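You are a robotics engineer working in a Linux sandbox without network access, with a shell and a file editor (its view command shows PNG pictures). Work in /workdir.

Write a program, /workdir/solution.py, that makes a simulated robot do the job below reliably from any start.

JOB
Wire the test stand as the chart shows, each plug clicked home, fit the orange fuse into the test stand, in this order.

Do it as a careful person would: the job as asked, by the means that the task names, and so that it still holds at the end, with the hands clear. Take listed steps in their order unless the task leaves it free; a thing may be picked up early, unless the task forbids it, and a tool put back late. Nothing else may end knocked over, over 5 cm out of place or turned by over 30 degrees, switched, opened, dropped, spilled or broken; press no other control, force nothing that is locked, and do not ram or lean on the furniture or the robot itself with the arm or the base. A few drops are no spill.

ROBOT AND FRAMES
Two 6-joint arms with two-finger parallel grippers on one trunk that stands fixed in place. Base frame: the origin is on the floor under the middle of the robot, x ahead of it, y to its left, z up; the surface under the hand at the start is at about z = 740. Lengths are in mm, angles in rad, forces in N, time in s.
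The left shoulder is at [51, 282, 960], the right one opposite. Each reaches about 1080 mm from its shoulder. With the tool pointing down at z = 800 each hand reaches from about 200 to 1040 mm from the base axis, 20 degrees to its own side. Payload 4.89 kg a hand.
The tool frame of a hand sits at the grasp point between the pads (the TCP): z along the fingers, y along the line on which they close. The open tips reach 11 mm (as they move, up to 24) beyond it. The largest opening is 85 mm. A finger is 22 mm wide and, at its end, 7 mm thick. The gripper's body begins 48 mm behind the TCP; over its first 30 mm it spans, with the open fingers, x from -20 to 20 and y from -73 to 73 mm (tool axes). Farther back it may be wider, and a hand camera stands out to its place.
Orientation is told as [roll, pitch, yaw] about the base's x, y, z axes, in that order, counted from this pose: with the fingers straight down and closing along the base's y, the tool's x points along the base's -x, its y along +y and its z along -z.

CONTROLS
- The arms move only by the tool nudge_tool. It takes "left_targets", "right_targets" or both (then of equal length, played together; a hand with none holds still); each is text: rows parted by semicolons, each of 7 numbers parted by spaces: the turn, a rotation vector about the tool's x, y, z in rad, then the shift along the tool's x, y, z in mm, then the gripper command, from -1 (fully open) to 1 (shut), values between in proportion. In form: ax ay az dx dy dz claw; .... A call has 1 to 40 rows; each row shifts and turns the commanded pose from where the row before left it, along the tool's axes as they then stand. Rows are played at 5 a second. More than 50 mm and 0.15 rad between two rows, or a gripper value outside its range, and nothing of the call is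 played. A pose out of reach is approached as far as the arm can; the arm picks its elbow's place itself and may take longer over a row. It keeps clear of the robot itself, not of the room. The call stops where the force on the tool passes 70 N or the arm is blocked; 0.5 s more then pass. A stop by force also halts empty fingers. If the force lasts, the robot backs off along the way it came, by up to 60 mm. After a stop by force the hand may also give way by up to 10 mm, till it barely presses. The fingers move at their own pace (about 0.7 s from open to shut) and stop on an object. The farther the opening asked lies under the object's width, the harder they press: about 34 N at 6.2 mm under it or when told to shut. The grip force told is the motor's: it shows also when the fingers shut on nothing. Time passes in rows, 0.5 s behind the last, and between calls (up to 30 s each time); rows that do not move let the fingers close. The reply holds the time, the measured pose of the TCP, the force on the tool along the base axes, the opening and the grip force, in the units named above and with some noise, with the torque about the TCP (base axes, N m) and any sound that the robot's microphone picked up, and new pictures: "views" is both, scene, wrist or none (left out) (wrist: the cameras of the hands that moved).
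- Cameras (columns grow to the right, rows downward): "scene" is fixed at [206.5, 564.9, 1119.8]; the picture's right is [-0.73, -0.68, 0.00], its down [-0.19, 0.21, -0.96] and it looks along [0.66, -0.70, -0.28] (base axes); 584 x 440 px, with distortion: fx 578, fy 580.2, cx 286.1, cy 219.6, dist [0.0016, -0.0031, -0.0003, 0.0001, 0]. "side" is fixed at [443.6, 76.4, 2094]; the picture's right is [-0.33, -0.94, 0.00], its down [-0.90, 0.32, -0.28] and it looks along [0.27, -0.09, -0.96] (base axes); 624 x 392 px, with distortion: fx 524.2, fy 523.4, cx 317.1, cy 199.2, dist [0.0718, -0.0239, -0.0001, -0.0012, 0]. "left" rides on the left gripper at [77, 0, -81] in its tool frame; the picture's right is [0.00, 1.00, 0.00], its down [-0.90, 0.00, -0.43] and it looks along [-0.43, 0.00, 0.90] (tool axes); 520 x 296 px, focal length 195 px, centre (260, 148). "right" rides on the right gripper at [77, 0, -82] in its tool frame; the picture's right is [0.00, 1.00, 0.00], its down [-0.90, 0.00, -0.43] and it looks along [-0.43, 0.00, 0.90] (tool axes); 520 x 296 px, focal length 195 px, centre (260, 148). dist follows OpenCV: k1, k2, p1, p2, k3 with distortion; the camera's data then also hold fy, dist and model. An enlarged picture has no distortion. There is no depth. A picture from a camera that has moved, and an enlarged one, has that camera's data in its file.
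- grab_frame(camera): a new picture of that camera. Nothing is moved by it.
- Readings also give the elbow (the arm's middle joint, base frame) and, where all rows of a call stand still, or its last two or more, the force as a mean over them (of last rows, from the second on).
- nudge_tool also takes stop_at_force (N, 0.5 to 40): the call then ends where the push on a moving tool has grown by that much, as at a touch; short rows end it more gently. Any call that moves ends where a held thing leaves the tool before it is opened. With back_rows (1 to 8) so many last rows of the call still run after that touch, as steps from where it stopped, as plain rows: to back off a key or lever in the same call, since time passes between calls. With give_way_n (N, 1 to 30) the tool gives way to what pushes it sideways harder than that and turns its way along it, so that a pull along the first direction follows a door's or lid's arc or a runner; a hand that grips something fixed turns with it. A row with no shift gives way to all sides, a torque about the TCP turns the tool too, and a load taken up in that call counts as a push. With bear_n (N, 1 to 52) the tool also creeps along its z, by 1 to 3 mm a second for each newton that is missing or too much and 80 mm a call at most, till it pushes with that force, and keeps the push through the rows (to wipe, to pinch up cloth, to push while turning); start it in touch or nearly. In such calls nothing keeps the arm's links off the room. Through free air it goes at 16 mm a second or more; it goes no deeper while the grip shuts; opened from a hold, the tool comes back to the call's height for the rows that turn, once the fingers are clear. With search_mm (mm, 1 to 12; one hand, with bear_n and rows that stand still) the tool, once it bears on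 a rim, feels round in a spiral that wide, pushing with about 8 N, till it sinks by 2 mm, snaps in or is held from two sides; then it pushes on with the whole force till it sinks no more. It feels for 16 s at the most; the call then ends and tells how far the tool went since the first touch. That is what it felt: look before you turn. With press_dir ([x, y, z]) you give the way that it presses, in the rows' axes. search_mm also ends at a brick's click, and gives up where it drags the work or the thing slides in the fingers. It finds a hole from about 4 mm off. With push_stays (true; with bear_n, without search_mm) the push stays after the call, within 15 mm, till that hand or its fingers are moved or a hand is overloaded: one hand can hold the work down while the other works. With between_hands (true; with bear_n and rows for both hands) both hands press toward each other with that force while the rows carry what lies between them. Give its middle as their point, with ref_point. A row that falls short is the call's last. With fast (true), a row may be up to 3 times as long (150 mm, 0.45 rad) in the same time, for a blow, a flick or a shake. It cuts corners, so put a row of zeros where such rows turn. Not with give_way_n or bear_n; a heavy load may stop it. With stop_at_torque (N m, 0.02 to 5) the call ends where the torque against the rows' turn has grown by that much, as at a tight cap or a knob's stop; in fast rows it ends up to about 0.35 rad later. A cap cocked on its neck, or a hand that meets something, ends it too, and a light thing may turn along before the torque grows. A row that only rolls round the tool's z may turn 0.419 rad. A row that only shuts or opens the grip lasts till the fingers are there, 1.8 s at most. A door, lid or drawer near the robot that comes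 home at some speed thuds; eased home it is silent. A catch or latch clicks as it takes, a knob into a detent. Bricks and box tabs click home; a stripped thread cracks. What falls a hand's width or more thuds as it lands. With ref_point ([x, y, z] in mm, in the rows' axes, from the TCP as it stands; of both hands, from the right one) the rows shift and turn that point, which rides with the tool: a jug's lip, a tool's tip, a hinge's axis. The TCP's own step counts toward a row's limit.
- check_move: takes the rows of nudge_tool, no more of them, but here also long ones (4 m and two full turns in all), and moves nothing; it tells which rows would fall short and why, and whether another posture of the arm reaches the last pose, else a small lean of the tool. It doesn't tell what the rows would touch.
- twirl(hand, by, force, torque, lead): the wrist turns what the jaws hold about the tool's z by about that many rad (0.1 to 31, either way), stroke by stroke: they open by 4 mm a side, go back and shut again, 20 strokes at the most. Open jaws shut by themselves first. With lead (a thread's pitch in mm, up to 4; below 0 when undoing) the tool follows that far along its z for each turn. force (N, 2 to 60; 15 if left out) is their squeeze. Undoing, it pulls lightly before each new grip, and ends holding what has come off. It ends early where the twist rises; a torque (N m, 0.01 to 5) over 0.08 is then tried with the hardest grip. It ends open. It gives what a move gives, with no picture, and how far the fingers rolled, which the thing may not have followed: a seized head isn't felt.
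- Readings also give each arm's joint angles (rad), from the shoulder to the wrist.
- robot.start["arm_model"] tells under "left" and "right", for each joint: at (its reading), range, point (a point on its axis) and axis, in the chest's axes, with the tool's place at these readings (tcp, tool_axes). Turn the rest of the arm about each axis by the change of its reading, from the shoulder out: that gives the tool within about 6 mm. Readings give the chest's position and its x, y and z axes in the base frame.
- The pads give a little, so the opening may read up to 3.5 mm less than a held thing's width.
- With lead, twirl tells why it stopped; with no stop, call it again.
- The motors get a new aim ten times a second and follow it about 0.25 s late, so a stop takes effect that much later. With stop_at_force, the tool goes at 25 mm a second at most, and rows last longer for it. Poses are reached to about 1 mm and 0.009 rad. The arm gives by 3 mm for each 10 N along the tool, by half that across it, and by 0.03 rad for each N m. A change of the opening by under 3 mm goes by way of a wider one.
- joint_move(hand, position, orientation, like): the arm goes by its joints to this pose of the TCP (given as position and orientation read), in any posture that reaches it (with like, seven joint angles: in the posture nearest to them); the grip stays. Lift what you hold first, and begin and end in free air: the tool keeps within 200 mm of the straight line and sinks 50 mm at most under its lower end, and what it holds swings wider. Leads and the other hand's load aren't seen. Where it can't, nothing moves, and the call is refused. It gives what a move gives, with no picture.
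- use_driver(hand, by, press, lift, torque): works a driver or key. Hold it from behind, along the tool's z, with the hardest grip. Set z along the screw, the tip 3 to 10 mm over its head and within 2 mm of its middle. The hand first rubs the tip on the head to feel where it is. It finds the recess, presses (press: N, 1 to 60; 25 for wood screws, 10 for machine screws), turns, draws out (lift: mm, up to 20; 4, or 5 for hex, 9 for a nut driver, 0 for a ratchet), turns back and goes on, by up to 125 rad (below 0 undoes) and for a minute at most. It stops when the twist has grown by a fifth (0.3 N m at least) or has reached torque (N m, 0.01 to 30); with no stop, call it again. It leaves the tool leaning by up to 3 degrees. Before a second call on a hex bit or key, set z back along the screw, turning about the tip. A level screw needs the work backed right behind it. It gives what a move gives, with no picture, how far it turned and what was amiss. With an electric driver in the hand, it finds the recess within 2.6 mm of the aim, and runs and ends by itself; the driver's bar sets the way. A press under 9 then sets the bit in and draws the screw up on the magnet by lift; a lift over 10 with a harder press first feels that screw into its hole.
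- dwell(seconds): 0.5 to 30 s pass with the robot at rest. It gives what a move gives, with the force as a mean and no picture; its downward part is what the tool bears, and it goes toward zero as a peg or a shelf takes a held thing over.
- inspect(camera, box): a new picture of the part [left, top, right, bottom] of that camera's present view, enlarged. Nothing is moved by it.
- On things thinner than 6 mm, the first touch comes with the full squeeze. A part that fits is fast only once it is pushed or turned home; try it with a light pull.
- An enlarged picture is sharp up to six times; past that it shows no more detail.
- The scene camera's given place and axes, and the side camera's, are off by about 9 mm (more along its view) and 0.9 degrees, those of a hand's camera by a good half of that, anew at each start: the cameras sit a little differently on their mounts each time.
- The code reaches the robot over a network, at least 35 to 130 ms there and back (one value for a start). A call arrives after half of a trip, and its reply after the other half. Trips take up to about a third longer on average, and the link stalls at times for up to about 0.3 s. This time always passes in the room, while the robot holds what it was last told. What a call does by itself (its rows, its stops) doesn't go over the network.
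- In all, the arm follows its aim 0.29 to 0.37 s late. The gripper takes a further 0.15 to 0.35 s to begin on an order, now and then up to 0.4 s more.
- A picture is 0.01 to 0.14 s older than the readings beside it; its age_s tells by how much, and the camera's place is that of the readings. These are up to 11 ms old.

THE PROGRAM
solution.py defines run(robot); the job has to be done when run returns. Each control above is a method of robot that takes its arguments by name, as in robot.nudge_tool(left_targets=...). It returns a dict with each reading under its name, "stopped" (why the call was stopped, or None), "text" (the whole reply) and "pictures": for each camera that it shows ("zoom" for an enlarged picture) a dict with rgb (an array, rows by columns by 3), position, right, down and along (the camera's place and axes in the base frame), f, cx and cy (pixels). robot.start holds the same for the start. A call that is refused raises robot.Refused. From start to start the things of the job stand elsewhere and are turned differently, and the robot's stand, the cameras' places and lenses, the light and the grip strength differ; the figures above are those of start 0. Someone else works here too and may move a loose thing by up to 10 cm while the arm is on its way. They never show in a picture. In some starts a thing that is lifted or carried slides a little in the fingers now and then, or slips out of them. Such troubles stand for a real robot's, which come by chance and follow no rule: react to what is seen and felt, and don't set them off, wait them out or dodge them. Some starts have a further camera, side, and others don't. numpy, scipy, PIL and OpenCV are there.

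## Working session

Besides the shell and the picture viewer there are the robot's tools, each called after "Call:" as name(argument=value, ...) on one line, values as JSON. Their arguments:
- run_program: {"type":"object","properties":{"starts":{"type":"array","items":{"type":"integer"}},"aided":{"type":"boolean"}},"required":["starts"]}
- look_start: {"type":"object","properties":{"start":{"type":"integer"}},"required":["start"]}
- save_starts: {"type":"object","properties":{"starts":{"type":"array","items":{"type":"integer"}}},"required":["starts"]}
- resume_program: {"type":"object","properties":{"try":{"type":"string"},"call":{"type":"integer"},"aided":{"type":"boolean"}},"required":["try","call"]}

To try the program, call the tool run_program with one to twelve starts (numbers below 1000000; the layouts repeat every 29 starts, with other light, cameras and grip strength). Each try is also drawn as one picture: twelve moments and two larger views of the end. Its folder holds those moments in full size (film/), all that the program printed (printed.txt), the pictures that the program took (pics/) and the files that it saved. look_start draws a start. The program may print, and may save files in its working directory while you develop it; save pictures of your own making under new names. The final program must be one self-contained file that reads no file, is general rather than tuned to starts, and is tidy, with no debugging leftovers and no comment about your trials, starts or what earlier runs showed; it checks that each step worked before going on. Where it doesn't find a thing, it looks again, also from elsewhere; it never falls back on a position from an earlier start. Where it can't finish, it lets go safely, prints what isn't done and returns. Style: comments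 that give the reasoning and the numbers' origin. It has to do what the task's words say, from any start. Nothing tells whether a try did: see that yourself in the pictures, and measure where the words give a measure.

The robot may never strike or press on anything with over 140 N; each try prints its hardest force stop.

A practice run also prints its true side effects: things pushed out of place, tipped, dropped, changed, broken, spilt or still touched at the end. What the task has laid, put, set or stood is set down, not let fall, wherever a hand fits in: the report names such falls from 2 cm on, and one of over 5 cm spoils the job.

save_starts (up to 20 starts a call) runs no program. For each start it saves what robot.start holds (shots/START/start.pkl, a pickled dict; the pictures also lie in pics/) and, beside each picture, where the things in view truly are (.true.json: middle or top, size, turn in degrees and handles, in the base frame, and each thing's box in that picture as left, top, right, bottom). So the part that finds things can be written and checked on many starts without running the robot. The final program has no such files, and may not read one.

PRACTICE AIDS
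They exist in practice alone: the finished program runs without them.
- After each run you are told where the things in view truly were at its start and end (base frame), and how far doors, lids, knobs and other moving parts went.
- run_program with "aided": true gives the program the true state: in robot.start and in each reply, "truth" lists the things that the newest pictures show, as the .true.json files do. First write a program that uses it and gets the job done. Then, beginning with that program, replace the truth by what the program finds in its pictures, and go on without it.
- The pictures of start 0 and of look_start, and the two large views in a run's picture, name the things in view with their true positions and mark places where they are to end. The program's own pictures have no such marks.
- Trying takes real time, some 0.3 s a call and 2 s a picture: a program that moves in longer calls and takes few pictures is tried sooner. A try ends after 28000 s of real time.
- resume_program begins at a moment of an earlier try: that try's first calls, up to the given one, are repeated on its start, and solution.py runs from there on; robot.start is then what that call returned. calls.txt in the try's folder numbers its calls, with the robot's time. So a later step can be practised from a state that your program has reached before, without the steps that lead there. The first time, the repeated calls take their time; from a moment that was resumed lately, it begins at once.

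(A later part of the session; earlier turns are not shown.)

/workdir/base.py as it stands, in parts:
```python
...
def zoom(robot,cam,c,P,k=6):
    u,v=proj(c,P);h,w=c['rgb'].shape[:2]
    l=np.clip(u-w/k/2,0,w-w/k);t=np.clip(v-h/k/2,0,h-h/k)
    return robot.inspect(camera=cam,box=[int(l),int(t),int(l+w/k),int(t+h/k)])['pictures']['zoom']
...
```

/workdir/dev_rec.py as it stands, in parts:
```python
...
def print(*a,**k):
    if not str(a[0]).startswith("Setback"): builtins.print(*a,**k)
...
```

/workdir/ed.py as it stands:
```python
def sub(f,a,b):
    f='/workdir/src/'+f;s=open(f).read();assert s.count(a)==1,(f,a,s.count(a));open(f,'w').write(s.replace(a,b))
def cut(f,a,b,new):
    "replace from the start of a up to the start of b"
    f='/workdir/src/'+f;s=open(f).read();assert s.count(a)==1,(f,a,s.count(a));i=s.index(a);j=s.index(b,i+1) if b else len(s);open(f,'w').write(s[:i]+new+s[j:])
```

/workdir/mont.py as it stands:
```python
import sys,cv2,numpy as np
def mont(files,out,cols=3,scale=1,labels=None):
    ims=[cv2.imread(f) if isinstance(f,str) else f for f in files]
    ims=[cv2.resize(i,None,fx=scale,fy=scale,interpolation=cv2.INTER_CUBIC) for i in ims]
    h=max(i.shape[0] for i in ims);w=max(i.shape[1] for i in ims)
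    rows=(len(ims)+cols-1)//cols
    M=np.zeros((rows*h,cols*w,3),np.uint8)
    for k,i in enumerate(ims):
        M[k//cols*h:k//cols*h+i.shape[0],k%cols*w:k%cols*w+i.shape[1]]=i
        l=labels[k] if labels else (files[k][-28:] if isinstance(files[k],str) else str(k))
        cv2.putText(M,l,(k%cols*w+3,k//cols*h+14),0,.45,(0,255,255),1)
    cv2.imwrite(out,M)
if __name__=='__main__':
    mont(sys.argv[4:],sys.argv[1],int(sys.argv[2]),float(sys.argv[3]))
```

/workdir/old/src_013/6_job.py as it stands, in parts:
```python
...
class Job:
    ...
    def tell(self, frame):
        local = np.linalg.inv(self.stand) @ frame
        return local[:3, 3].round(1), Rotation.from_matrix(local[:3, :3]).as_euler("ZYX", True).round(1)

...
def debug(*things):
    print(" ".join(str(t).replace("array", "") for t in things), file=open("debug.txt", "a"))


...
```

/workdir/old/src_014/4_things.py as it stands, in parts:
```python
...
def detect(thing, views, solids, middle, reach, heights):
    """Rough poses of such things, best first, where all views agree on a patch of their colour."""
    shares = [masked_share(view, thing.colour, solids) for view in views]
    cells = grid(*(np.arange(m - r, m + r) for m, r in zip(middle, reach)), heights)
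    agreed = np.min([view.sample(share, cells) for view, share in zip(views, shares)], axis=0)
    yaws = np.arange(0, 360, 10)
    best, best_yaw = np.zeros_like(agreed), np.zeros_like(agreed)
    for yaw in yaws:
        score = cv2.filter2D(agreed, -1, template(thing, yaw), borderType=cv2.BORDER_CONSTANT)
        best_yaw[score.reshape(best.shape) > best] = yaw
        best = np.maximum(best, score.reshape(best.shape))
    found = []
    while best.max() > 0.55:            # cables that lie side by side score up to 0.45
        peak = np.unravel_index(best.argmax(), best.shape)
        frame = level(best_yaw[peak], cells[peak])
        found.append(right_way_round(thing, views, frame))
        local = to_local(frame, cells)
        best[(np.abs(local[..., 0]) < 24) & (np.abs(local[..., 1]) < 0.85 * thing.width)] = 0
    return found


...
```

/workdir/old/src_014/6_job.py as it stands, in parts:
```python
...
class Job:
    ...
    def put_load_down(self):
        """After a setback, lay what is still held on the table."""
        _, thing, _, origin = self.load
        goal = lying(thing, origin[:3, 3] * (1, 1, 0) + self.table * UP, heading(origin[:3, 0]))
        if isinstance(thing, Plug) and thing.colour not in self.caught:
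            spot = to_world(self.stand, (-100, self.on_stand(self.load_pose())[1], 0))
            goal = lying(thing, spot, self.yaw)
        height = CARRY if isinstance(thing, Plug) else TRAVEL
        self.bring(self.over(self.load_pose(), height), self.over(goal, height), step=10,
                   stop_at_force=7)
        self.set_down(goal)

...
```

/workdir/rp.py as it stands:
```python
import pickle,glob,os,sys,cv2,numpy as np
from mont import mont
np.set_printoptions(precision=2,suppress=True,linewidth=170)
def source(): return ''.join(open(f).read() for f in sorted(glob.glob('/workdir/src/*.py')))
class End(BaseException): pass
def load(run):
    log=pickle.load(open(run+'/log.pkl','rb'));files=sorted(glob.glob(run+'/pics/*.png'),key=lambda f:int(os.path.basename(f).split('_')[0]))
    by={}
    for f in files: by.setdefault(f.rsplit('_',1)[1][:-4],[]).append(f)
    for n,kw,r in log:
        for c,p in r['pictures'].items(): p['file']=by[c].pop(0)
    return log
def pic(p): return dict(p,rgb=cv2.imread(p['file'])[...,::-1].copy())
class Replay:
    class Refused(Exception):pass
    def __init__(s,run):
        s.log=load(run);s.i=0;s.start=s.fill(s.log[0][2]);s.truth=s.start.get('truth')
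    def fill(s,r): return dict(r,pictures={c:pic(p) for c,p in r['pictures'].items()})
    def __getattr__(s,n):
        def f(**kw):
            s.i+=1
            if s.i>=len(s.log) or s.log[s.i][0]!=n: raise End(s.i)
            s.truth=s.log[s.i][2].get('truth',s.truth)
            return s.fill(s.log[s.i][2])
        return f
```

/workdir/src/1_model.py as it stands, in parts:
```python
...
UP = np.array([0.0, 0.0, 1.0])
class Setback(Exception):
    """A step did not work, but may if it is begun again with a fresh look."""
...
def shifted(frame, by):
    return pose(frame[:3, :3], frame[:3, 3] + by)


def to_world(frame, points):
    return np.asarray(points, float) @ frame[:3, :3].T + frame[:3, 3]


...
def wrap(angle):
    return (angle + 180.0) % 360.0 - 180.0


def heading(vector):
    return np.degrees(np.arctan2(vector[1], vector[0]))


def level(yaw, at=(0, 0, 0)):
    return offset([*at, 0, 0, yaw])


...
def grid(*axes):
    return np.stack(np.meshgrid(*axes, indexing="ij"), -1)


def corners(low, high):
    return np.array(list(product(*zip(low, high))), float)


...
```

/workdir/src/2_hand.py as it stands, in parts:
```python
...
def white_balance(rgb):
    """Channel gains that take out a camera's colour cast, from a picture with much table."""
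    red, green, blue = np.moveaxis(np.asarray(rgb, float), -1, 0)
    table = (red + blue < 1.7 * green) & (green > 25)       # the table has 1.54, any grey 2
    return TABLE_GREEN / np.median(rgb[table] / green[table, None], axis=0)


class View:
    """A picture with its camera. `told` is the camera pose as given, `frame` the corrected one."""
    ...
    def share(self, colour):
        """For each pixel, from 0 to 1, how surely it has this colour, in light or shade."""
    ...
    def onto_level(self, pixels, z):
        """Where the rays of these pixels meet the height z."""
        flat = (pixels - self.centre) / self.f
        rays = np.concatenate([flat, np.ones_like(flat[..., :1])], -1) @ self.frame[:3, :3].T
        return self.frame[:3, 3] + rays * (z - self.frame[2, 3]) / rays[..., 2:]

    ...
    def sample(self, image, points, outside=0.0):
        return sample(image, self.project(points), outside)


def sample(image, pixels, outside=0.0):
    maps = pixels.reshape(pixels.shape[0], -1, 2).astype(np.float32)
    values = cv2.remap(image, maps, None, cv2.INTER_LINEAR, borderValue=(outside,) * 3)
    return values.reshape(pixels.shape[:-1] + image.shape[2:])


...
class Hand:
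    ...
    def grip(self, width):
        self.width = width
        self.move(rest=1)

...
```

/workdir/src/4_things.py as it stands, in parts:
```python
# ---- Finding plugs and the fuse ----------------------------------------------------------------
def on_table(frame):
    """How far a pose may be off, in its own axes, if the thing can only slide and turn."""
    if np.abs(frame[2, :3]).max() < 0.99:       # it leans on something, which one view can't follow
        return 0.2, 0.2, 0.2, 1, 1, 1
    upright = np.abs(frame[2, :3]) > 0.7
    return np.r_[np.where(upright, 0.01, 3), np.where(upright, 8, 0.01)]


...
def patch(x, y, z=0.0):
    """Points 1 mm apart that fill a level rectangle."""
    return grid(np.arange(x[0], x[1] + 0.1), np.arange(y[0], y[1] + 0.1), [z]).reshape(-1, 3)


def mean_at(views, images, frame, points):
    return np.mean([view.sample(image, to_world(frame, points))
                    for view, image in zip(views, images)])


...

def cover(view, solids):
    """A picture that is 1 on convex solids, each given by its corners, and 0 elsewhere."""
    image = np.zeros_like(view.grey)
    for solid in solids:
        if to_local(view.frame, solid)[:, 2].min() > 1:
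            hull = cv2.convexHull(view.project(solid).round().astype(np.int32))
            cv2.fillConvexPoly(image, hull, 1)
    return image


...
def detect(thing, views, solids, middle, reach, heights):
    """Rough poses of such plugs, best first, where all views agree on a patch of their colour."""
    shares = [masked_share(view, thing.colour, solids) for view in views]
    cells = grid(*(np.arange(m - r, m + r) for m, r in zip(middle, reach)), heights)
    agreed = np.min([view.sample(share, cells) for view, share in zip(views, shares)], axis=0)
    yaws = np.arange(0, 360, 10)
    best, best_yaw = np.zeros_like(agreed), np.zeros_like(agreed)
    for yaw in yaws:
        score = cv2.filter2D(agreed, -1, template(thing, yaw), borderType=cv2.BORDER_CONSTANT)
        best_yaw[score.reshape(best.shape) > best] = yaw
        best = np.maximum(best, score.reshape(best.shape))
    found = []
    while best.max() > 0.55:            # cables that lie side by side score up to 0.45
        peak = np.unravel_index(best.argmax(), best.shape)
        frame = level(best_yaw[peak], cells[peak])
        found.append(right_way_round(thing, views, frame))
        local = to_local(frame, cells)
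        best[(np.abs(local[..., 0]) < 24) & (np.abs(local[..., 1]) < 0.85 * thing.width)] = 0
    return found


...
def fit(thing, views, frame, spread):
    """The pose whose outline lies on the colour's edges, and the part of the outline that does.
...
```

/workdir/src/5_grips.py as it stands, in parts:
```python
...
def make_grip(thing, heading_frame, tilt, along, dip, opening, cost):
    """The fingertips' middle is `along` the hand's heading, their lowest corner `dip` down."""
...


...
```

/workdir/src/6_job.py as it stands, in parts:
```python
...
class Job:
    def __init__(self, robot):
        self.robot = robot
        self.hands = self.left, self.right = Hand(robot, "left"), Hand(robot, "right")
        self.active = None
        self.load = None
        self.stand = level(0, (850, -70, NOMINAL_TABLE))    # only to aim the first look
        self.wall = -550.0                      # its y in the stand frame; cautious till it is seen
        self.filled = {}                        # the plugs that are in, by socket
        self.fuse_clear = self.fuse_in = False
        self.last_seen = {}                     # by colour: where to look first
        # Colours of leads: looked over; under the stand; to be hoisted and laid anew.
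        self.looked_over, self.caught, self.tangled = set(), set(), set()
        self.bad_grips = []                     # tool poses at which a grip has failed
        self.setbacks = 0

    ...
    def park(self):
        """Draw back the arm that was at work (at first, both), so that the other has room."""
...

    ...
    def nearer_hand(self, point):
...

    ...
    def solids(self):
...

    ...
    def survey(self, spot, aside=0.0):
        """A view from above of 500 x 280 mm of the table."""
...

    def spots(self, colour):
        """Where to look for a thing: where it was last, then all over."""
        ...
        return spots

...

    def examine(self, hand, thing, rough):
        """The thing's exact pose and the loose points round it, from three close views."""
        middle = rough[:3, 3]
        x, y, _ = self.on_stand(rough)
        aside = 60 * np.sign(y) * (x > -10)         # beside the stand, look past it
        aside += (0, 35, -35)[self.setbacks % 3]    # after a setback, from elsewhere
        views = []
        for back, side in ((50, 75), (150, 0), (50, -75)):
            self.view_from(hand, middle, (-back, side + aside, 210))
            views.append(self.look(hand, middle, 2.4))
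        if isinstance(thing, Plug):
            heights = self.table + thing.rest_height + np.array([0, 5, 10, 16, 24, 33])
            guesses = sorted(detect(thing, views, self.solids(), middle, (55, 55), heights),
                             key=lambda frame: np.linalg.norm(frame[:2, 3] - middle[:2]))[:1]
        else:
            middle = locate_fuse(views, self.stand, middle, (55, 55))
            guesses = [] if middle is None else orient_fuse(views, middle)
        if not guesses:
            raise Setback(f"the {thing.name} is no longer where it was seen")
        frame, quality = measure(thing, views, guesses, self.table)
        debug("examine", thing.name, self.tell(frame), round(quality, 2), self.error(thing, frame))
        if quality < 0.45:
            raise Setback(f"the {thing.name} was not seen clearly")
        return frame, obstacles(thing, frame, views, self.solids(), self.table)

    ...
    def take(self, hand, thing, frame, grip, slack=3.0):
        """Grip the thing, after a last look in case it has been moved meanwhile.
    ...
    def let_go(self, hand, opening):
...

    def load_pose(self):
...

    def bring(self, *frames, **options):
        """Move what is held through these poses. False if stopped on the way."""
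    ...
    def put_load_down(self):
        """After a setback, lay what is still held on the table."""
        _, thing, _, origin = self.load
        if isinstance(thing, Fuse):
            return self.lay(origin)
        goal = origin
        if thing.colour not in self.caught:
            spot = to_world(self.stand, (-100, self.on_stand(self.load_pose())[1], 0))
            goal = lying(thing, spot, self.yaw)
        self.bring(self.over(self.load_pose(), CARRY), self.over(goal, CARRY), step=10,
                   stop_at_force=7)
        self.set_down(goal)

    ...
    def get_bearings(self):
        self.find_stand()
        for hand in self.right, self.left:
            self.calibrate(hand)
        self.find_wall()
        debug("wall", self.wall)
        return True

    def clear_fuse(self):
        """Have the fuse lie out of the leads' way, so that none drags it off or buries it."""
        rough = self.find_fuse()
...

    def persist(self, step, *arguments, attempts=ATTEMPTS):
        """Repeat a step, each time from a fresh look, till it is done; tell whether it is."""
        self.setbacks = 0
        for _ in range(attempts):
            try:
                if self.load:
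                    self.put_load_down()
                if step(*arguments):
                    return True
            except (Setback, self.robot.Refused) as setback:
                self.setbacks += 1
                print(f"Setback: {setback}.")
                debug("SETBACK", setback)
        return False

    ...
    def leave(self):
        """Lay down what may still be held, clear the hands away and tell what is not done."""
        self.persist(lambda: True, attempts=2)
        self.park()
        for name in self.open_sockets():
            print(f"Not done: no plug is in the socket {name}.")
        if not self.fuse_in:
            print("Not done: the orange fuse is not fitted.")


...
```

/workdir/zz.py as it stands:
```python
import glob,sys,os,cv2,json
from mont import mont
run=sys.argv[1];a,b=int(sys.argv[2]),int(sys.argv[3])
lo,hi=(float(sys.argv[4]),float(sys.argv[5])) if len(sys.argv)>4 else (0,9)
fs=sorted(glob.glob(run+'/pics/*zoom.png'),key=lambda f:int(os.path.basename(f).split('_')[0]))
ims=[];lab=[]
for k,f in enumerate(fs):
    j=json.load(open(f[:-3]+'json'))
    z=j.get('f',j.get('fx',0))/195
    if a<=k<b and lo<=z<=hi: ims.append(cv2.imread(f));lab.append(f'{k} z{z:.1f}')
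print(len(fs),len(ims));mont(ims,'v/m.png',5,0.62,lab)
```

View /workdir/runs/033_start125/film.png

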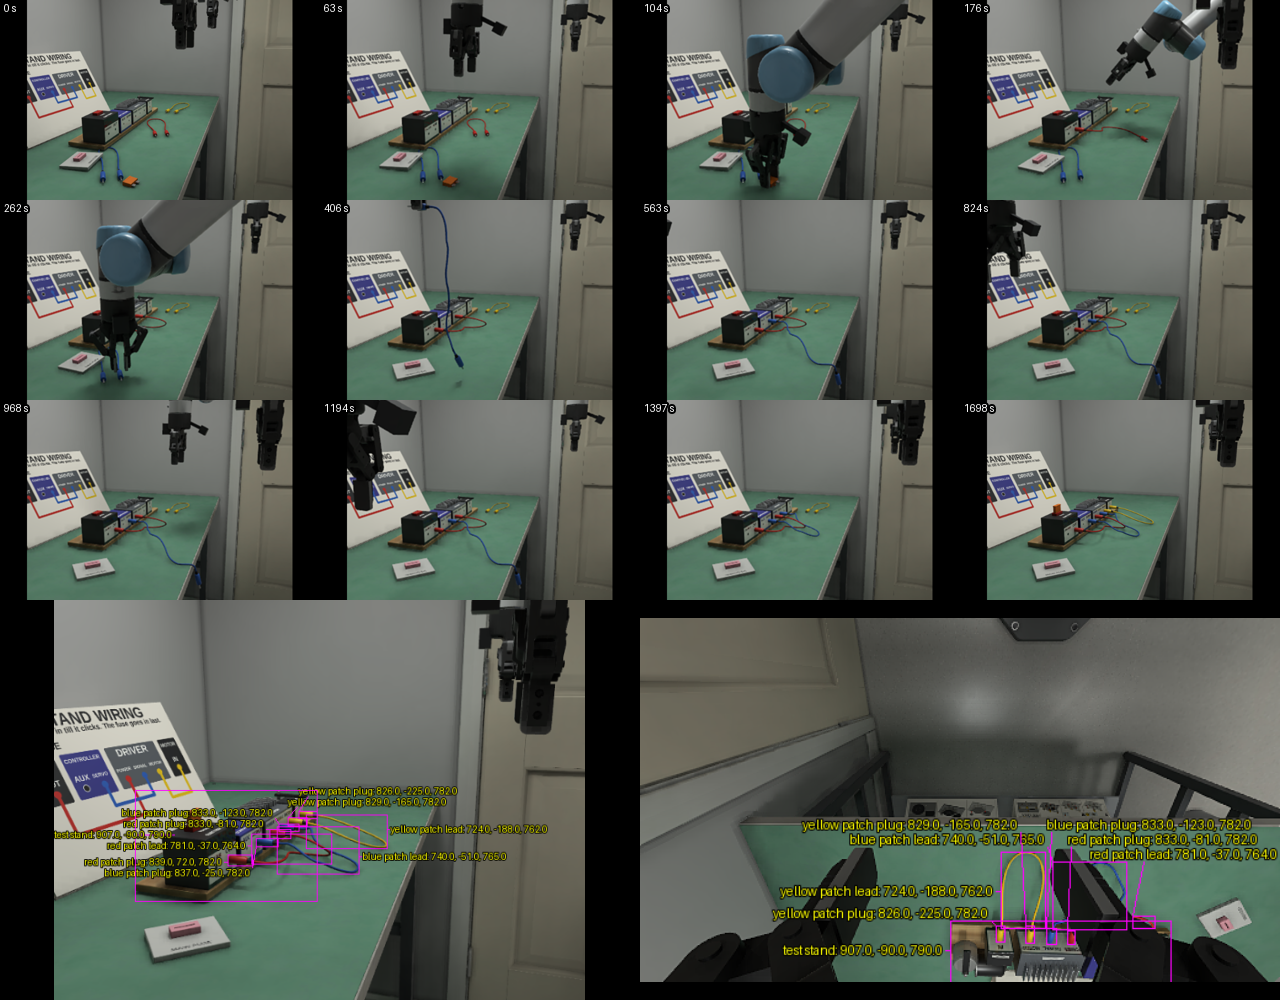

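```bash
cd /workdir && ls runs/033_start125/film runs/033_start125 | head -40; ls -d runs/*_start9 runs/*_start38 runs/*_start67 runs/*_start96 2>/dev/null; python3 - <<'E'
import glob,cv2,numpy as np
from mont import mont
fs=sorted(glob.glob('runs/033_start125/film/*.png'))
mont([cv2.resize(cv2.imread(fs[i])[200:440,0:330],None,fx=1.5,fy=1.5) for i in (0,3,4,5)],'v/m.png',2,1,['0','3','4','5'])
E
```

```text
runs/033_start125:
calls.txt
film
film.png
pics
printed.txt
solution.py

runs/033_start125/film:
00_0s.png
01_63s.png
02_104s.png
03_176s.png
04_262s.png
05_406s.png
06_563s.png
07_824s.png
08_968s.png
09_1194s.png
10_1397s.png
11_1698s.png
runs/006_start9
runs/013_start9
runs/026_start38
```

View /workdir/v/m.png

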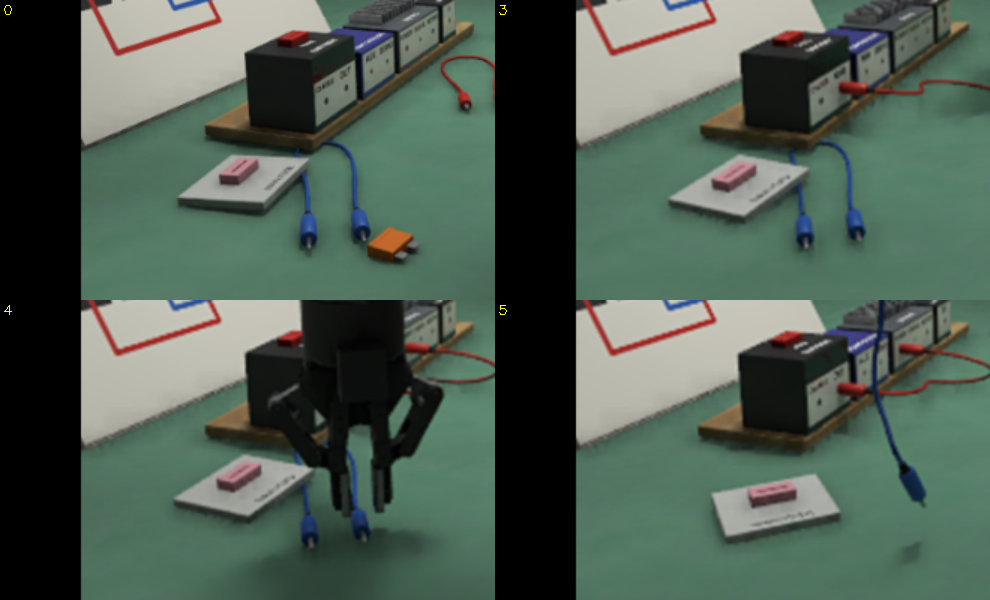

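```bash
cd /workdir && ls runs/033_start125/pics | head -8; cat runs/033_start125/pics/000_scene.json | tr -d ' \n'; echo; python3 - <<'E'
import glob,cv2,numpy as np
from mont import mont
fs=sorted(glob.glob('runs/033_start125/film/*.png'))
print(cv2.imread(fs[0]).shape)
mont([cv2.resize(cv2.imread(fs[i])[280:400,100:260],None,fx=5,fy=5,interpolation=cv2.INTER_CUBIC) for i in (0,11)],'v/m.png',2,1,['0','11'])
E
grep -l "fuse board" shots/*/pics/*.true.json | wc -l; cat shots/9/pics/*side*.true.json 2>/dev/null | tr -d ' \n' | head -c 2500
```

```text
000_left.json
000_left.png
000_right.json
000_right.png
000_scene.json
000_scene.png
000_side.json
000_side.png
{"position":[497.2,823.9,1058.7],"right":[-0.9508,-0.3099,0.0],"down":[-0.067,0.2057,-0.9763],"along":[0.3025,-0.9283,-0.2163],"f":597.6,"cx":286.1,"cy":219.6,"fy":599.8,"dist":[0.0016,-0.0031,-0.0003,0.0001,0],"model":"radial","age_s":0.112}
(400, 640, 3)
28
{"time_s":0.0,"things":[{"name":"redpatchlead","centre":[779.0,-125.0,743.0],"corners":[[763.0,-40.0,746.0],[726.0,-56.0,746.0],[788.0,-194.0,742.0],[825.0,-178.0,742.0]],"top_z":746.0,"box":[358,226,435,262]},{"name":"redpatchplug","centre":[717.0,-36.0,746.0],"size":[13.0,13.0,48.0],"yaw":25.0,"tilt":90,"foot_top_z":[740.0,753.0],"box":[340,259,363,268]},{"name":"redpatchplug","centre":[754.0,-20.0,746.0],"size":[13.0,13.0,48.0],"yaw":-156.0,"tilt":90,"foot_top_z":[740.0,753.0],"box":[335,241,358,250]},{"name":"bluepatchlead","centre":[819.0,186.0,744.0],"corners":[[792.0,269.0,748.0],[758.0,250.0,746.0],[843.0,120.0,742.0],[870.0,133.0,742.0]],"top_z":748.0,"box":[218,180,294,218]},{"name":"bluepatchplug","centre":[746.0,270.0,746.0],"size":[13.0,13.0,52.0],"yaw":32.0,"tilt":90,"foot_top_z":[740.0,753.0],"box":[199,215,223,225]},{"name":"bluepatchplug","centre":[780.0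,290.0,747.0],"size":[13.0,13.0,52.0],"yaw":-132.0,"tilt":88,"foot_top_z":[739.0,755.0],"box":[195,199,219,208]},{"name":"yellowpatchlead","centre":[757.0,-417.0,743.0],"corners":[[746.0,-330.0,746.0],[730.0,-480.0,742.0],[769.0,-483.0,742.0],[786.0,-334.0,746.0]],"top_z":746.0,"box":[498,262,579,301]},{"name":"yellowpatchplug","centre":[748.0,-308.0,746.0],"size":[13.0,13.0,48.0],"yaw":151.0,"tilt":90,"foot_top_z":[740.0,753.0],"box":[474,272,498,283]},{"name":"yellowpatchplug","centre":[788.0,-313.0,746.0],"size":[13.0,13.0,48.0],"yaw":166.0,"tilt":90,"foot_top_z":[740.0,753.0],"box":[478,254,502,264]},{"name":"teststand","centre":[907.0,-93.0,790.0],"size":[470.0,124.0,100.0],"yaw":-92.0,"tilt":0,"foot_top_z":[740.0,840.0],"box":[281,137,507,239]},{"name":"orangefuse","centre":[709.0,289.0,745.0],"size":[30.0,10.0,29.0],"yaw":80.0,"tilt":88,"foot_top_z":[739.0,750.0],"box":[190,226,208,243]},{"name":"fuseboard","centre":[877.0,224.0,750.0],"size":[90.0,80.0,17.0],"yaw":-86.0,"tilt":3,"foot_top_z":[740.0,761.0],"box":[225,152,272,190]}]}
```

View /workdir/v/m.png

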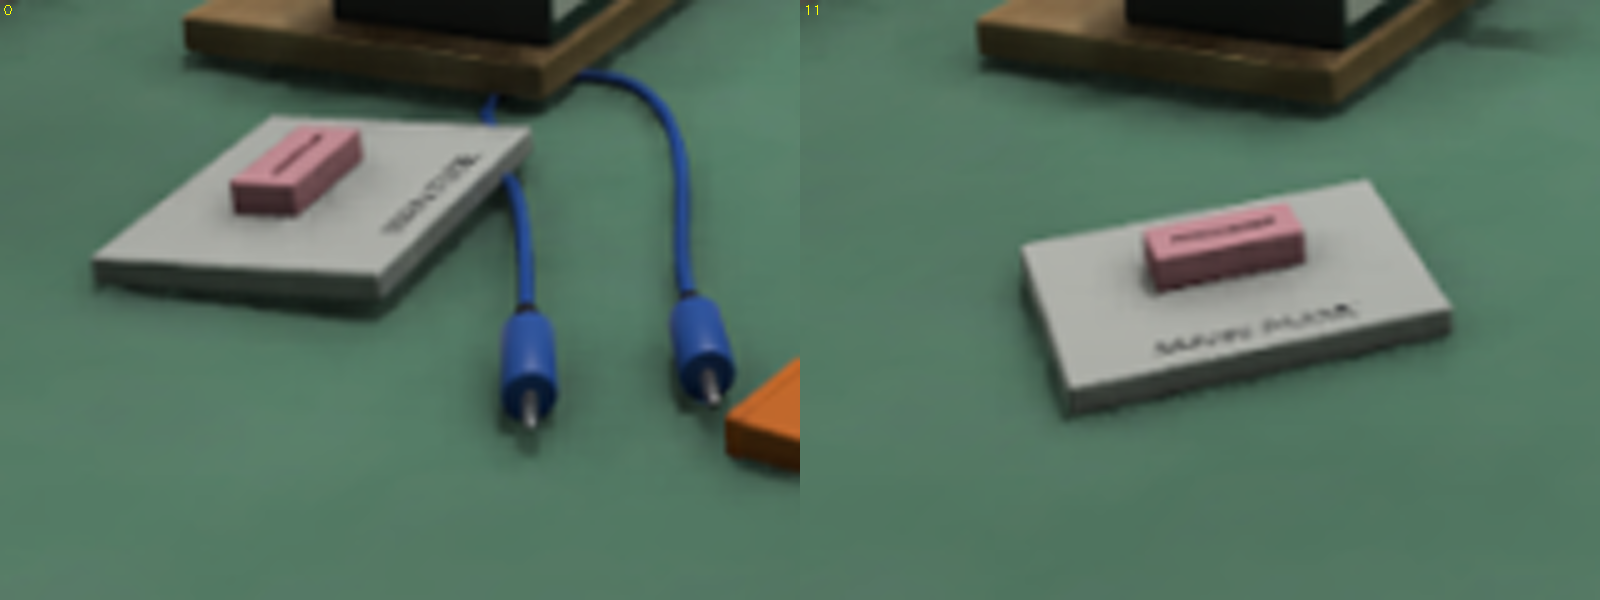

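```bash
cd /workdir && python3 - <<'E'
import json,numpy as np,cv2
c=json.load(open('runs/033_start125/pics/000_scene.json'))
im=cv2.imread('runs/033_start125/film/00_0s.png');print(im.shape,(im[200].sum(1)>0).nonzero()[0][[0,-1]])
x0=(im[200].sum(1)>0).nonzero()[0][0];s=440/400
def w(p,z=747):
    u=(100+p[0]/5-x0)*s;v=(280+p[1]/5)*s
    r=np.array(c['along'])+np.array(c['right'])*(u-c['cx'])/c['f']+np.array(c['down'])*(v-c['cy'])/c['fy']
    return np.array(c['position'])+r*(z-c['position'][2])/r[2]
for q in ([(530,128),(378,274),(95,258),(273,116)],[(1450-800,310),(1068-800,390),(1022-800,247),(1368-800,180)]):
    P=np.array([w(p) for p in q]);e=(P[0]-P[1])+(P[3]-P[2]);print(P.round(),P.mean(0).round(),np.degrees(np.arctan2(e[1],e[0])).round())
E
```

```text
(400, 640, 3) [ 54 584]
[[865. 189. 747.]
 [856. 281. 747.]
 [930. 295. 747.]
 [939. 205. 747.]] [897. 243. 747.] -85.0
[[783. 277. 747.]
 [849. 339. 747.]
 [903. 280. 747.]
 [838. 217. 747.]] [843. 278. 747.] -136.0
```

```bash
cd /workdir && cat > fb.py <<'E'
"fuse board shift between first and last film frames"
import json,numpy as np,cv2,glob,sys
def locate(f,c):
    im=cv2.imread(f);x0=(im[200].sum(1)>0).nonzero()[0][0];s=440/400
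    big=cv2.resize(im,None,fx=3,fy=3,interpolation=cv2.INTER_CUBIC).astype(np.float32)
    b,g,r=cv2.split(big);tab=(r+b<1.7*g)&(g>25);gain=np.array([0.85,1,0.69])/np.median(big[tab]/g[tab,None],0);big=(big*gain).astype(np.float32)
    h,sat,v=cv2.split(cv2.cvtColor(big,cv2.COLOR_BGR2HSV))
    V,U=np.mgrid[:big.shape[0],:big.shape[1]];u=(U/3-x0)*s;vv=V/3*s
    ray=np.array(c['along'])+np.array(c['right'])*((u-c['cx'])/c['f'])[...,None]+np.array(c['down'])*((vv-c['cy'])/c['fy'])[...,None]
    P=np.array(c['position'])+ray*((754-c['position'][2])/ray[...,2])[...,None]
    m=(np.abs((h-347+180)%360-180)<10)&(sat>0.2)&(sat<0.5)&(v>40)&(P[...,0]>600)&(P[...,0]<1060)&(P[...,1]>60)&(P[...,1]<600)&(ray[...,2]<0)
    m=cv2.morphologyEx(m.astype(np.uint8),cv2.MORPH_OPEN,np.ones((7,7)))
    n,l,st,_=cv2.connectedComponentsWithStats(m)
    if n<2: return None
    k=1+st[1:,4].argmax();m=l==k
    top=m&(v>0.8*np.percentile(v[m],85))
    p=P[top][:,:2];e=np.linalg.eigh(np.cov(p.T))[1][:,1]
    return p.mean(0),np.degrees(np.arctan2(e[1],e[0])),st[k,4]
for pat in sys.argv[1:]:
  for run in sorted(glob.glob(f'runs/{pat}_start*')):
    fs=sorted(glob.glob(run+'/film/*.png'))
    if not fs or int(fs[-1].split('_')[-1][:-5])<400: continue
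    c=json.load(open(run+'/pics/000_scene.json'))
    a=locate(fs[0],c);b=locate(fs[-1],c)
    n=int(run.split('start')[1])
    if a is None or b is None: print(run,n%29,'unseen');continue
    d=np.linalg.norm(a[0]-b[0]);t=(b[1]-a[1]+90)%180-90
    if d>6 or abs(t)>8: print(run,'layout',n%29,a[0].round(),round(d),round(t),a[2],b[2])
E
python3 fb.py '01?' '02?' '03?' 2>&1 | tail -80
```

```text
runs/013_start9 layout 9 [884. 239.] 45 -34 2352 2695
Traceback (most recent call last):
  File "/workdir/fb.py", line 23, in <module>
    c=json.load(open(run+'/pics/000_scene.json'))
                ~~~~^^^^^^^^^^^^^^^^^^^^^^^^^^^^
FileNotFoundError: [Errno 2] No such file or directory: 'runs/022_start18/pics/000_scene.json'
```

```bash
cd /workdir && sed -i "s|    c=json.load(open(run+'/pics/000_scene.json'))|    js=glob.glob(run+'/pics/000_scene.json')\n    if not js: continue\n    c=json.load(open(js[0]))|" fb.py && python3 fb.py '02?' '03?' 2>&1 | tail -80; ls -d runs/0[123]?_start* | wc -l
python3 - <<'E'
import json,glob,numpy as np
for n in range(29):
    T={}
    for f in glob.glob(f'/workdir/shots/{n}/pics/*.true.json'):
        for t in json.load(open(f))['things']: T.setdefault(t['name'],t)
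    s=T['test stand'];b=T.get('fuse board')
    if not b: print(n,'none');continue
    yaw=np.radians(s['yaw']+90);R=np.array([[np.cos(yaw),np.sin(yaw)],[-np.sin(yaw),np.cos(yaw)]])
    p=R@(np.array(b['centre'][:2])-s['centre'][:2])+[59,0]
    bl=R@(np.array(T['blue patch lead']['corners'])[:,:2]-s['centre'][:2]).T
    print(n,p.round(),b['yaw'],'tilt',b['tilt'],b['centre'][2],'stand tilt',s['tilt'],'blue xmax',(bl[0].max()+59).round(),'y',bl[1].min().round(),bl[1].max().round())
E
```

```text
runs/024_start31 2 unseen
runs/026_start38 layout 9 [874. 225.] 57 -6 807 927
runs/033_start125 layout 9 [908. 240.] 64 -49 2589 3260
138
0 [ 11. 360.] -87.0 tilt 0 748.0 stand tilt 0 blue xmax -34.0 y 97.0 252.0
1 none
2 [ 93. 386.] -77.0 tilt 0 748.0 stand tilt 0 blue xmax -63.0 y 149.0 303.0
3 none
4 none
5 none
6 none
7 none
8 none
9 [ 18. 316.] -86.0 tilt 3 750.0 stand tilt 0 blue xmax 14.0 y 211.0 358.0
10 none
11 [ 44. 352.] -62.0 tilt 0 748.0 stand tilt 0 blue xmax -4.0 y 95.0 237.0
12 none
13 none
14 none
15 none
16 none
17 none
18 none
19 none
20 [ 53. 310.] -97.0 tilt 0 748.0 stand tilt 0 blue xmax -50.0 y 152.0 304.0
21 none
22 none
23 [ 32. 329.] -94.0 tilt 0 748.0 stand tilt 0 blue xmax -30.0 y 124.0 279.0
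24 none
25 [ 37. 393.] -85.0 tilt 0 748.0 stand tilt 0 blue xmax -47.0 y 151.0 313.0
26 none
27 none
28 none
```

```bash
cd /workdir && awk '$2>225 && $2<440' runs/033_start125/calls.txt | awk '{printf "%s:%s%s ", $1,$2,substr($4,1,1)}'; echo; awk '$2<225' runs/033_start125/calls.txt | grep -c inspect; python3 zz.py runs/033_start125 36 66
```

```text
106:227.0n 107:230.6n 108:230.6i 109:234.1n 110:234.1i 111:237.5n 112:237.6i 113:242.3n 114:242.4i 115:245.4n 116:245.4i 117:248.2n 118:248.2i 119:251.0n 120:251.1i 121:259.1n 122:259.1i 123:261.8n 124:264.0n 125:265.5n 126:268.9n 127:270.3n 128:272.0n 129:275.3n 130:276.6n 131:278.0n 132:283.1n 133:283.2i 134:286.8n 135:286.9i 136:291.9n 137:291.9i 138:294.7n 139:294.8i 140:297.5n 141:297.6i 142:305.5n 143:305.5i 144:308.4n 145:310.4n 146:311.9n 147:314.5n 148:320.7n 149:323.7n 150:325.9n 151:328.0n 152:335.9n 153:337.2n 154:339.2n 155:340.3n 156:344.9n 157:350.6n 158:353.9n 159:355.2n 160:356.6n 161:359.3n 162:359.4i 163:363.2n 164:363.3i 165:368.1n 166:368.1i 167:371.7n 168:371.8i 169:374.6n 170:374.6i 171:377.4n 172:377.4i 173:384.0n 174:384.1i 175:387.0n 176:389.0n 177:390.3n 178:406.4n 179:423.1n 180:425.0n 181:427.2n 182:430.4n 183:431.8n 184:433.1n 185:436.4n 186:436.5i 
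35
233 30
```

View /workdir/v/m.png

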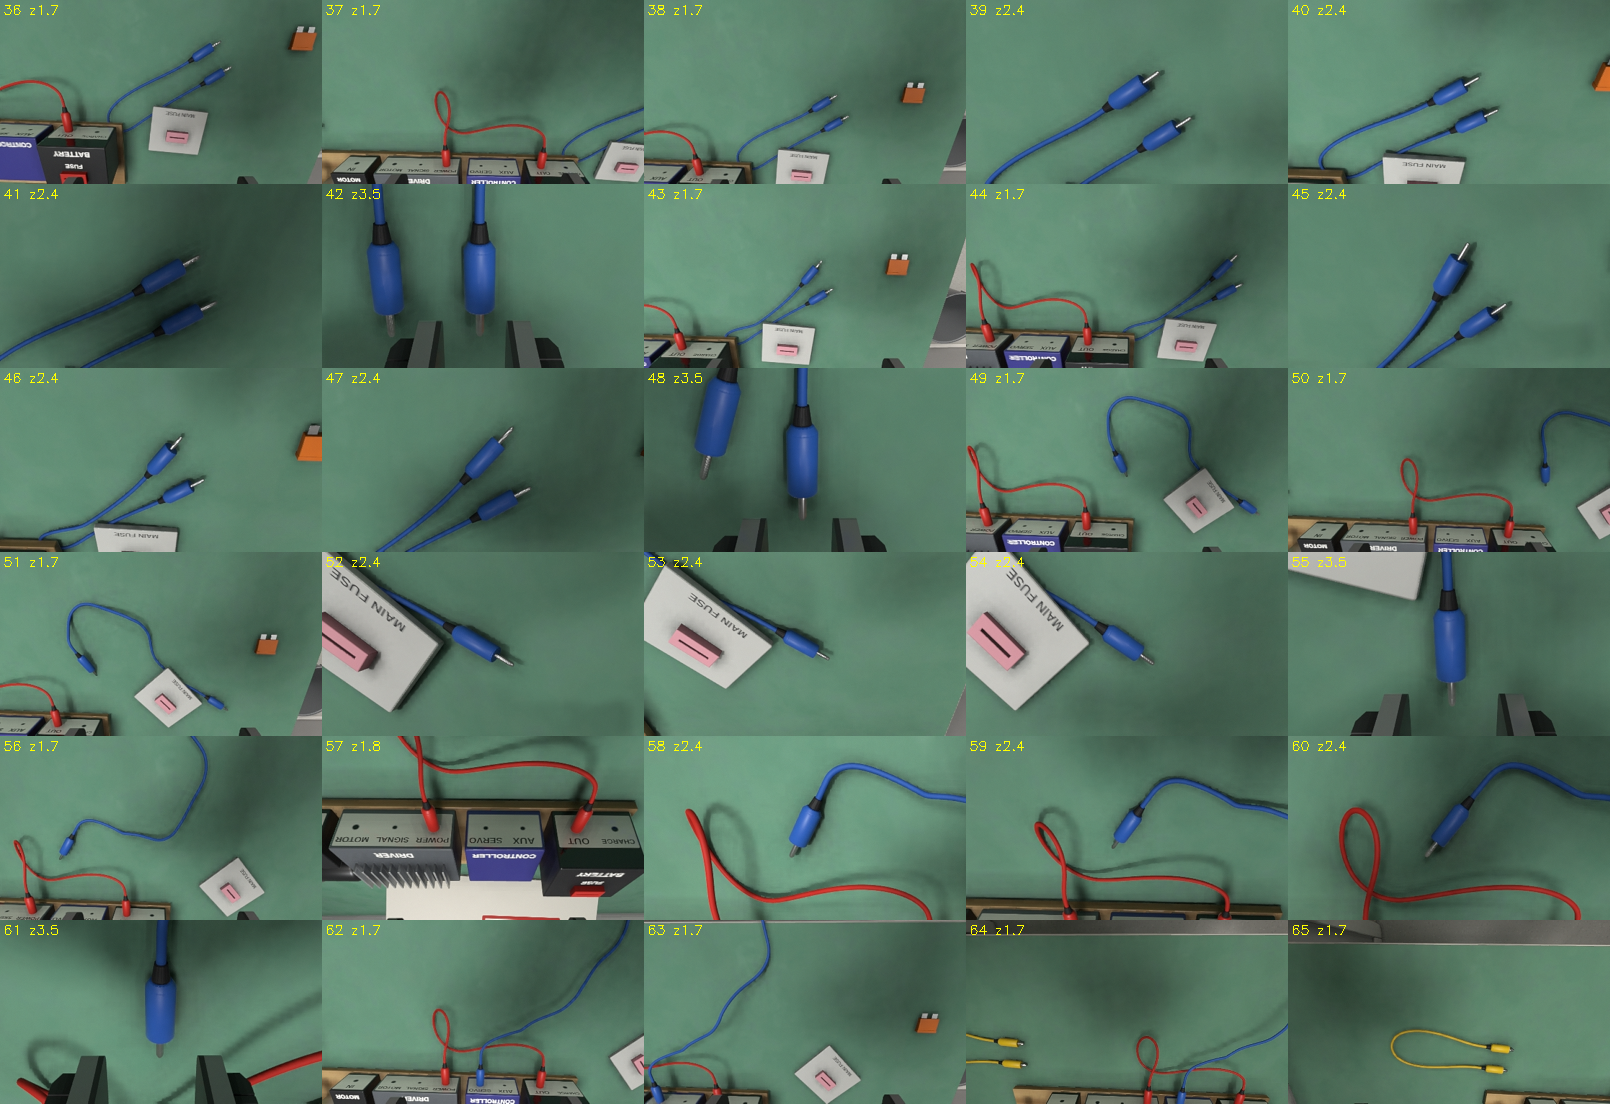

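```bash
cd /workdir && cat > t33.py <<'E'
from rp import *
import json
exec(source())
run='runs/033_start125'
fs=sorted(glob.glob(run+'/pics/*zoom.png'),key=lambda f:int(os.path.basename(f).split('_')[0]))
g=white_balance(cv2.imread(run+'/pics/000_left.png')[...,::-1])
def V(k):
    j=json.load(open(fs[k][:-3]+'json'));return View(dict(j,rgb=cv2.imread(fs[k])[...,::-1].copy()),gains=g)
ims=[]
for k in (36,49,53,63):
    v=V(k);m=(v.share('pink')>0.5).astype(np.uint8);n,l,st,_=cv2.connectedComponentsWithStats(m);m=l==1+st[1:,4].argmax()
    p=v.onto_level(np.argwhere(m)[:,::-1],757);c=p.mean(0);e=np.linalg.eigh(np.cov(p[:,:2].T))[1][:,1]
    fr=level(heading(e),c)
    for z in (0,-10):
        im=v.sample(v.rgb,to_world(fr,grid(np.arange(-60,60,1/3),np.arange(-60,60,1/3),[z])[:,:,0])).clip(0,255).astype(np.uint8)[...,::-1].copy()
        im[::30,::3]=255;im[::3,::30]=255;ims.append(im)
mont(ims,'v/m.png',4,1)
E
python3 t33.py
```

```text
(no output)
```

View /workdir/v/m.png

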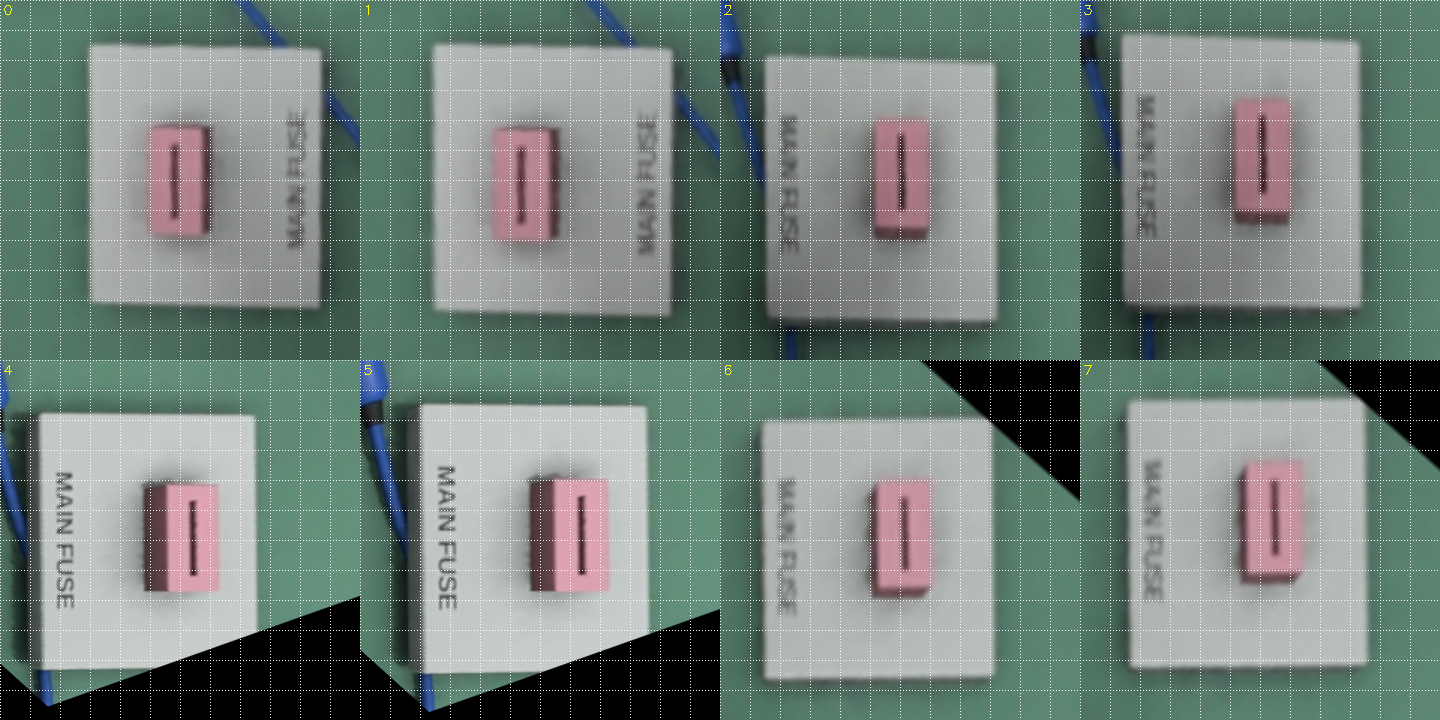

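```bash
cd /workdir && python3 - <<'E'
from ed import *
sub('4_things.py','''def cover(view, solids):''','''class FuseBoard:
    """No part of the job. Its frame: origin in the middle of its pink holder, x along the slot."""
    colour, name = "pink", "fuse board"
    rest_height, width = 12.5, 18.0
    shape = whole = corners((-18, -9, -4.5), (18, 9, 4.5))
    inside = patch((-16, 16), (-7, 7))
    outside = [patch((-16, 16), (14, 18)), patch((-16, 16), (-18, -14)),
               patch((23, 27), (-7, 7)), patch((-27, -23), (-7, 7))]

    def forwardness(self, views, frame):
        """The board reaches 48 mm to the holder's left, and only 32 to its right."""
        return -mean_at(views, [view.share("table") for view in views], frame,
                        patch((-30, 30), (37, 45), -4.5))


def cover(view, solids):''')
sub('4_things.py','"""Rough poses of such plugs, best first, where all views agree on a patch of their colour."""','"""Rough poses of such things, best first, where all views agree on a patch of their colour."""')
sub('4_things.py','# ---- Finding plugs and the fuse ----------------------------------------------------------------','# ---- Finding the loose things ------------------------------------------------------------------')
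sub('6_job.py','''        self.fuse_clear = self.fuse_in = False
''','''        self.fuse_clear = self.fuse_in = False
        self.board_place = None                 # where the fuse board lay at first
''')
sub('6_job.py','''    def examine(self, hand, thing, rough):''','''    def find_board(self):
        """The fuse board's pose, or None."""
        board = FuseBoard()
        for spot in self.spots(board.colour):
            views = [self.survey(spot)]
            for frame in detect(board, views, self.solids(), spot, (170, 280),
                                [self.table + board.rest_height]):
                self.last_seen[board.colour] = frame[:3, 3]
                return fit(board, views, frame, on_table(frame))[0]
        return None

    def examine(self, hand, thing, rough):''')
sub('6_job.py','''        if thing.colour not in self.caught:
            spot =''','''        if isinstance(thing, Plug) and thing.colour not in self.caught:
            spot =''')
sub('6_job.py','''        debug("wall", self.wall)
        return True
''','''        debug("wall", self.wall)
        self.board_place = self.find_board()
        debug("board", self.board_place is not None and self.tell(self.board_place))
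        return True
''')
sub('6_job.py','''    def persist(self, step''','''    def put_board_back(self):
        """The fuse board rides along on a lead that lay under it; it has to end where it was."""
        board, frame, place = FuseBoard(), self.find_board(), self.board_place
        if frame is None:
            raise Setback("the fuse board was not found")
        debug("board", self.tell(frame))
        turn = wrap(heading(frame[:3, 0]) - heading(place[:3, 0]))
        if np.linalg.norm(frame[:3, 3] - place[:3, 3]) < 20 and abs(turn) < 12:   # 50, 30 allowed
            return True
        hand = self.nearer_hand(frame[:3, 3])
        grips = [make_grip(board, level(yaw), tilt, 0, 2.5, 40, 0.1 * abs(tilt))
                 for yaw, tilt in product((0, 180), (0, 15, -15))]
        plan = self.plan(hand, board, frame, grips, [place])
        if plan is None:
            raise Setback("the fingers have no room round the fuse board")
        self.take(hand, board, frame, plan.grip)
        self.bring(shifted(frame, 4 * UP), shifted(place, 4 * UP), step=4, turn=3, stop_at_force=6)
        self.bring(shifted(self.load_pose(), -6 * UP), step=2, stop_at_force=3)
        self.let_go(hand, plan.grip.opening)
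        return False

    def persist(self, step''')
sub('6_job.py','''        self.persist(lambda: True, attempts=2)
        self.park()
''','''        self.persist(lambda: True, attempts=2)
        if self.board_place is not None and not self.persist(self.put_board_back):
            print("Not done: the fuse board is not back in its place.")
        self.park()
''')
sub('6_job.py','''"""Lay down what may still be held, clear the hands away and tell what is not done."""''','''"""Lay down what may still be held, tidy up, clear the hands and tell what is not done."""''')
E
cat > t34.py <<'E'
from rp import *
import json,sys
exec(source())
B=FuseBoard()
for run in sorted(glob.glob('runs/033_start*'))+sorted(glob.glob('runs/029_start*')):
  fs=sorted(glob.glob(run+'/pics/*zoom.png'),key=lambda f:int(os.path.basename(f).split('_')[0]))
  g=white_balance(cv2.imread(run+'/pics/000_left.png')[...,::-1]);out=[]
  for k in range(13,min(len(fs),75)):
    j=json.load(open(fs[k][:-3]+'json'))
    if abs(j['f']/195-1.7)>0.06 or j['position'][1]<0: continue
    v=View(dict(j,rgb=cv2.imread(fs[k])[...,::-1].copy()),gains=g)
    spot=v.onto_level(np.array([260.,148]),740)
    for f in detect(B,[v],[],spot,(170,280),[752.5]):
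        f,q=fit(B,[v],f,on_table(f));out.append((k,*f[:2,3].round().astype(int).tolist(),round(heading(f[:3,0])),round(float(q),2)))
  print(run[5:],out[:6])
E
timeout 550 python3 t34.py
```

```text
033_start122 [(18, 894, 254, -119, 0.12), (23, 900, 249, -115, 0.74), (24, 899, 253, -115, 0.69), (28, 900, 251, -114, 0.45), (54, 902, 245, 66, 0.84), (56, 901, 246, -115, 0.47)]
033_start123 [(19, 943, 171, 84, 0.9), (20, 943, 171, 84, 0.95)]
033_start124 [(18, 932, 214, 111, 0.69), (23, 930, 219, 110, 0.85), (24, 931, 216, 111, 0.89), (28, 932, 214, 111, 0.66), (47, 930, 219, 110, 0.87), (49, 932, 218, -69, 0.51)]
033_start125 [(18, 877, 222, -86, 0.61), (29, 880, 242, 84, 0.9), (35, 870, 233, -95, 0.47), (36, 869, 232, 83, 0.89), (38, 870, 233, -96, 0.79), (43, 870, 233, 84, 0.81)]
033_start126 [(25, 876, 294, 90, 0.97), (31, 878, 293, -90, 0.46), (37, 866, 286, 2, 0.33), (44, 877, 292, 90, 0.92), (51, 877, 293, 90, 0.96)]
033_start127 [(32, 917, 271, 118, 0.88), (72, 918, 271, 119, 0.83), (73, 918, 271, 118, 0.85)]
033_start128 []
033_start129 [(38, 905, 263, 119, 0.86)]
033_start130 []
033_start131 [(31, 910, 256, 92, 0.57), (39, 908, 265, -89, 0.42)]
033_start132 [(37, 916, 263, 86, 0.88)]
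033_start133 [(38, 900, 212, 120, 0.83)]
029_start100 [(38, 915, 267, 118, 0.78)]
029_start101 []
029_start102 [(31, 913, 275, 91, 0.53), (39, 902, 261, -88, 0.07)]
029_start103 [(37, 906, 262, 86, 0.9)]
029_start104 [(48, 894, 205, 118, 0.79)]
029_start105 [(67, 933, 164, 88, 0.95)]
029_start106 []
029_start107 [(19, 872, 229, 83, 0.82), (20, 872, 229, 82, 0.88), (39, 873, 227, 82, 0.8), (46, 873, 227, -98, 0.42)]
029_start108 []
029_start109 []
029_start110 [(19, 871, 253, 86, 0.78), (20, 870, 250, 86, 0.95), (26, 874, 256, 87, 0.87), (38, 875, 257, -93, 0.44), (47, 874, 255, 86, 0.86), (52, 875, 256, 86, 0.51)]
029_start111 [(38, 959, 271, -84, 0.73)]
```

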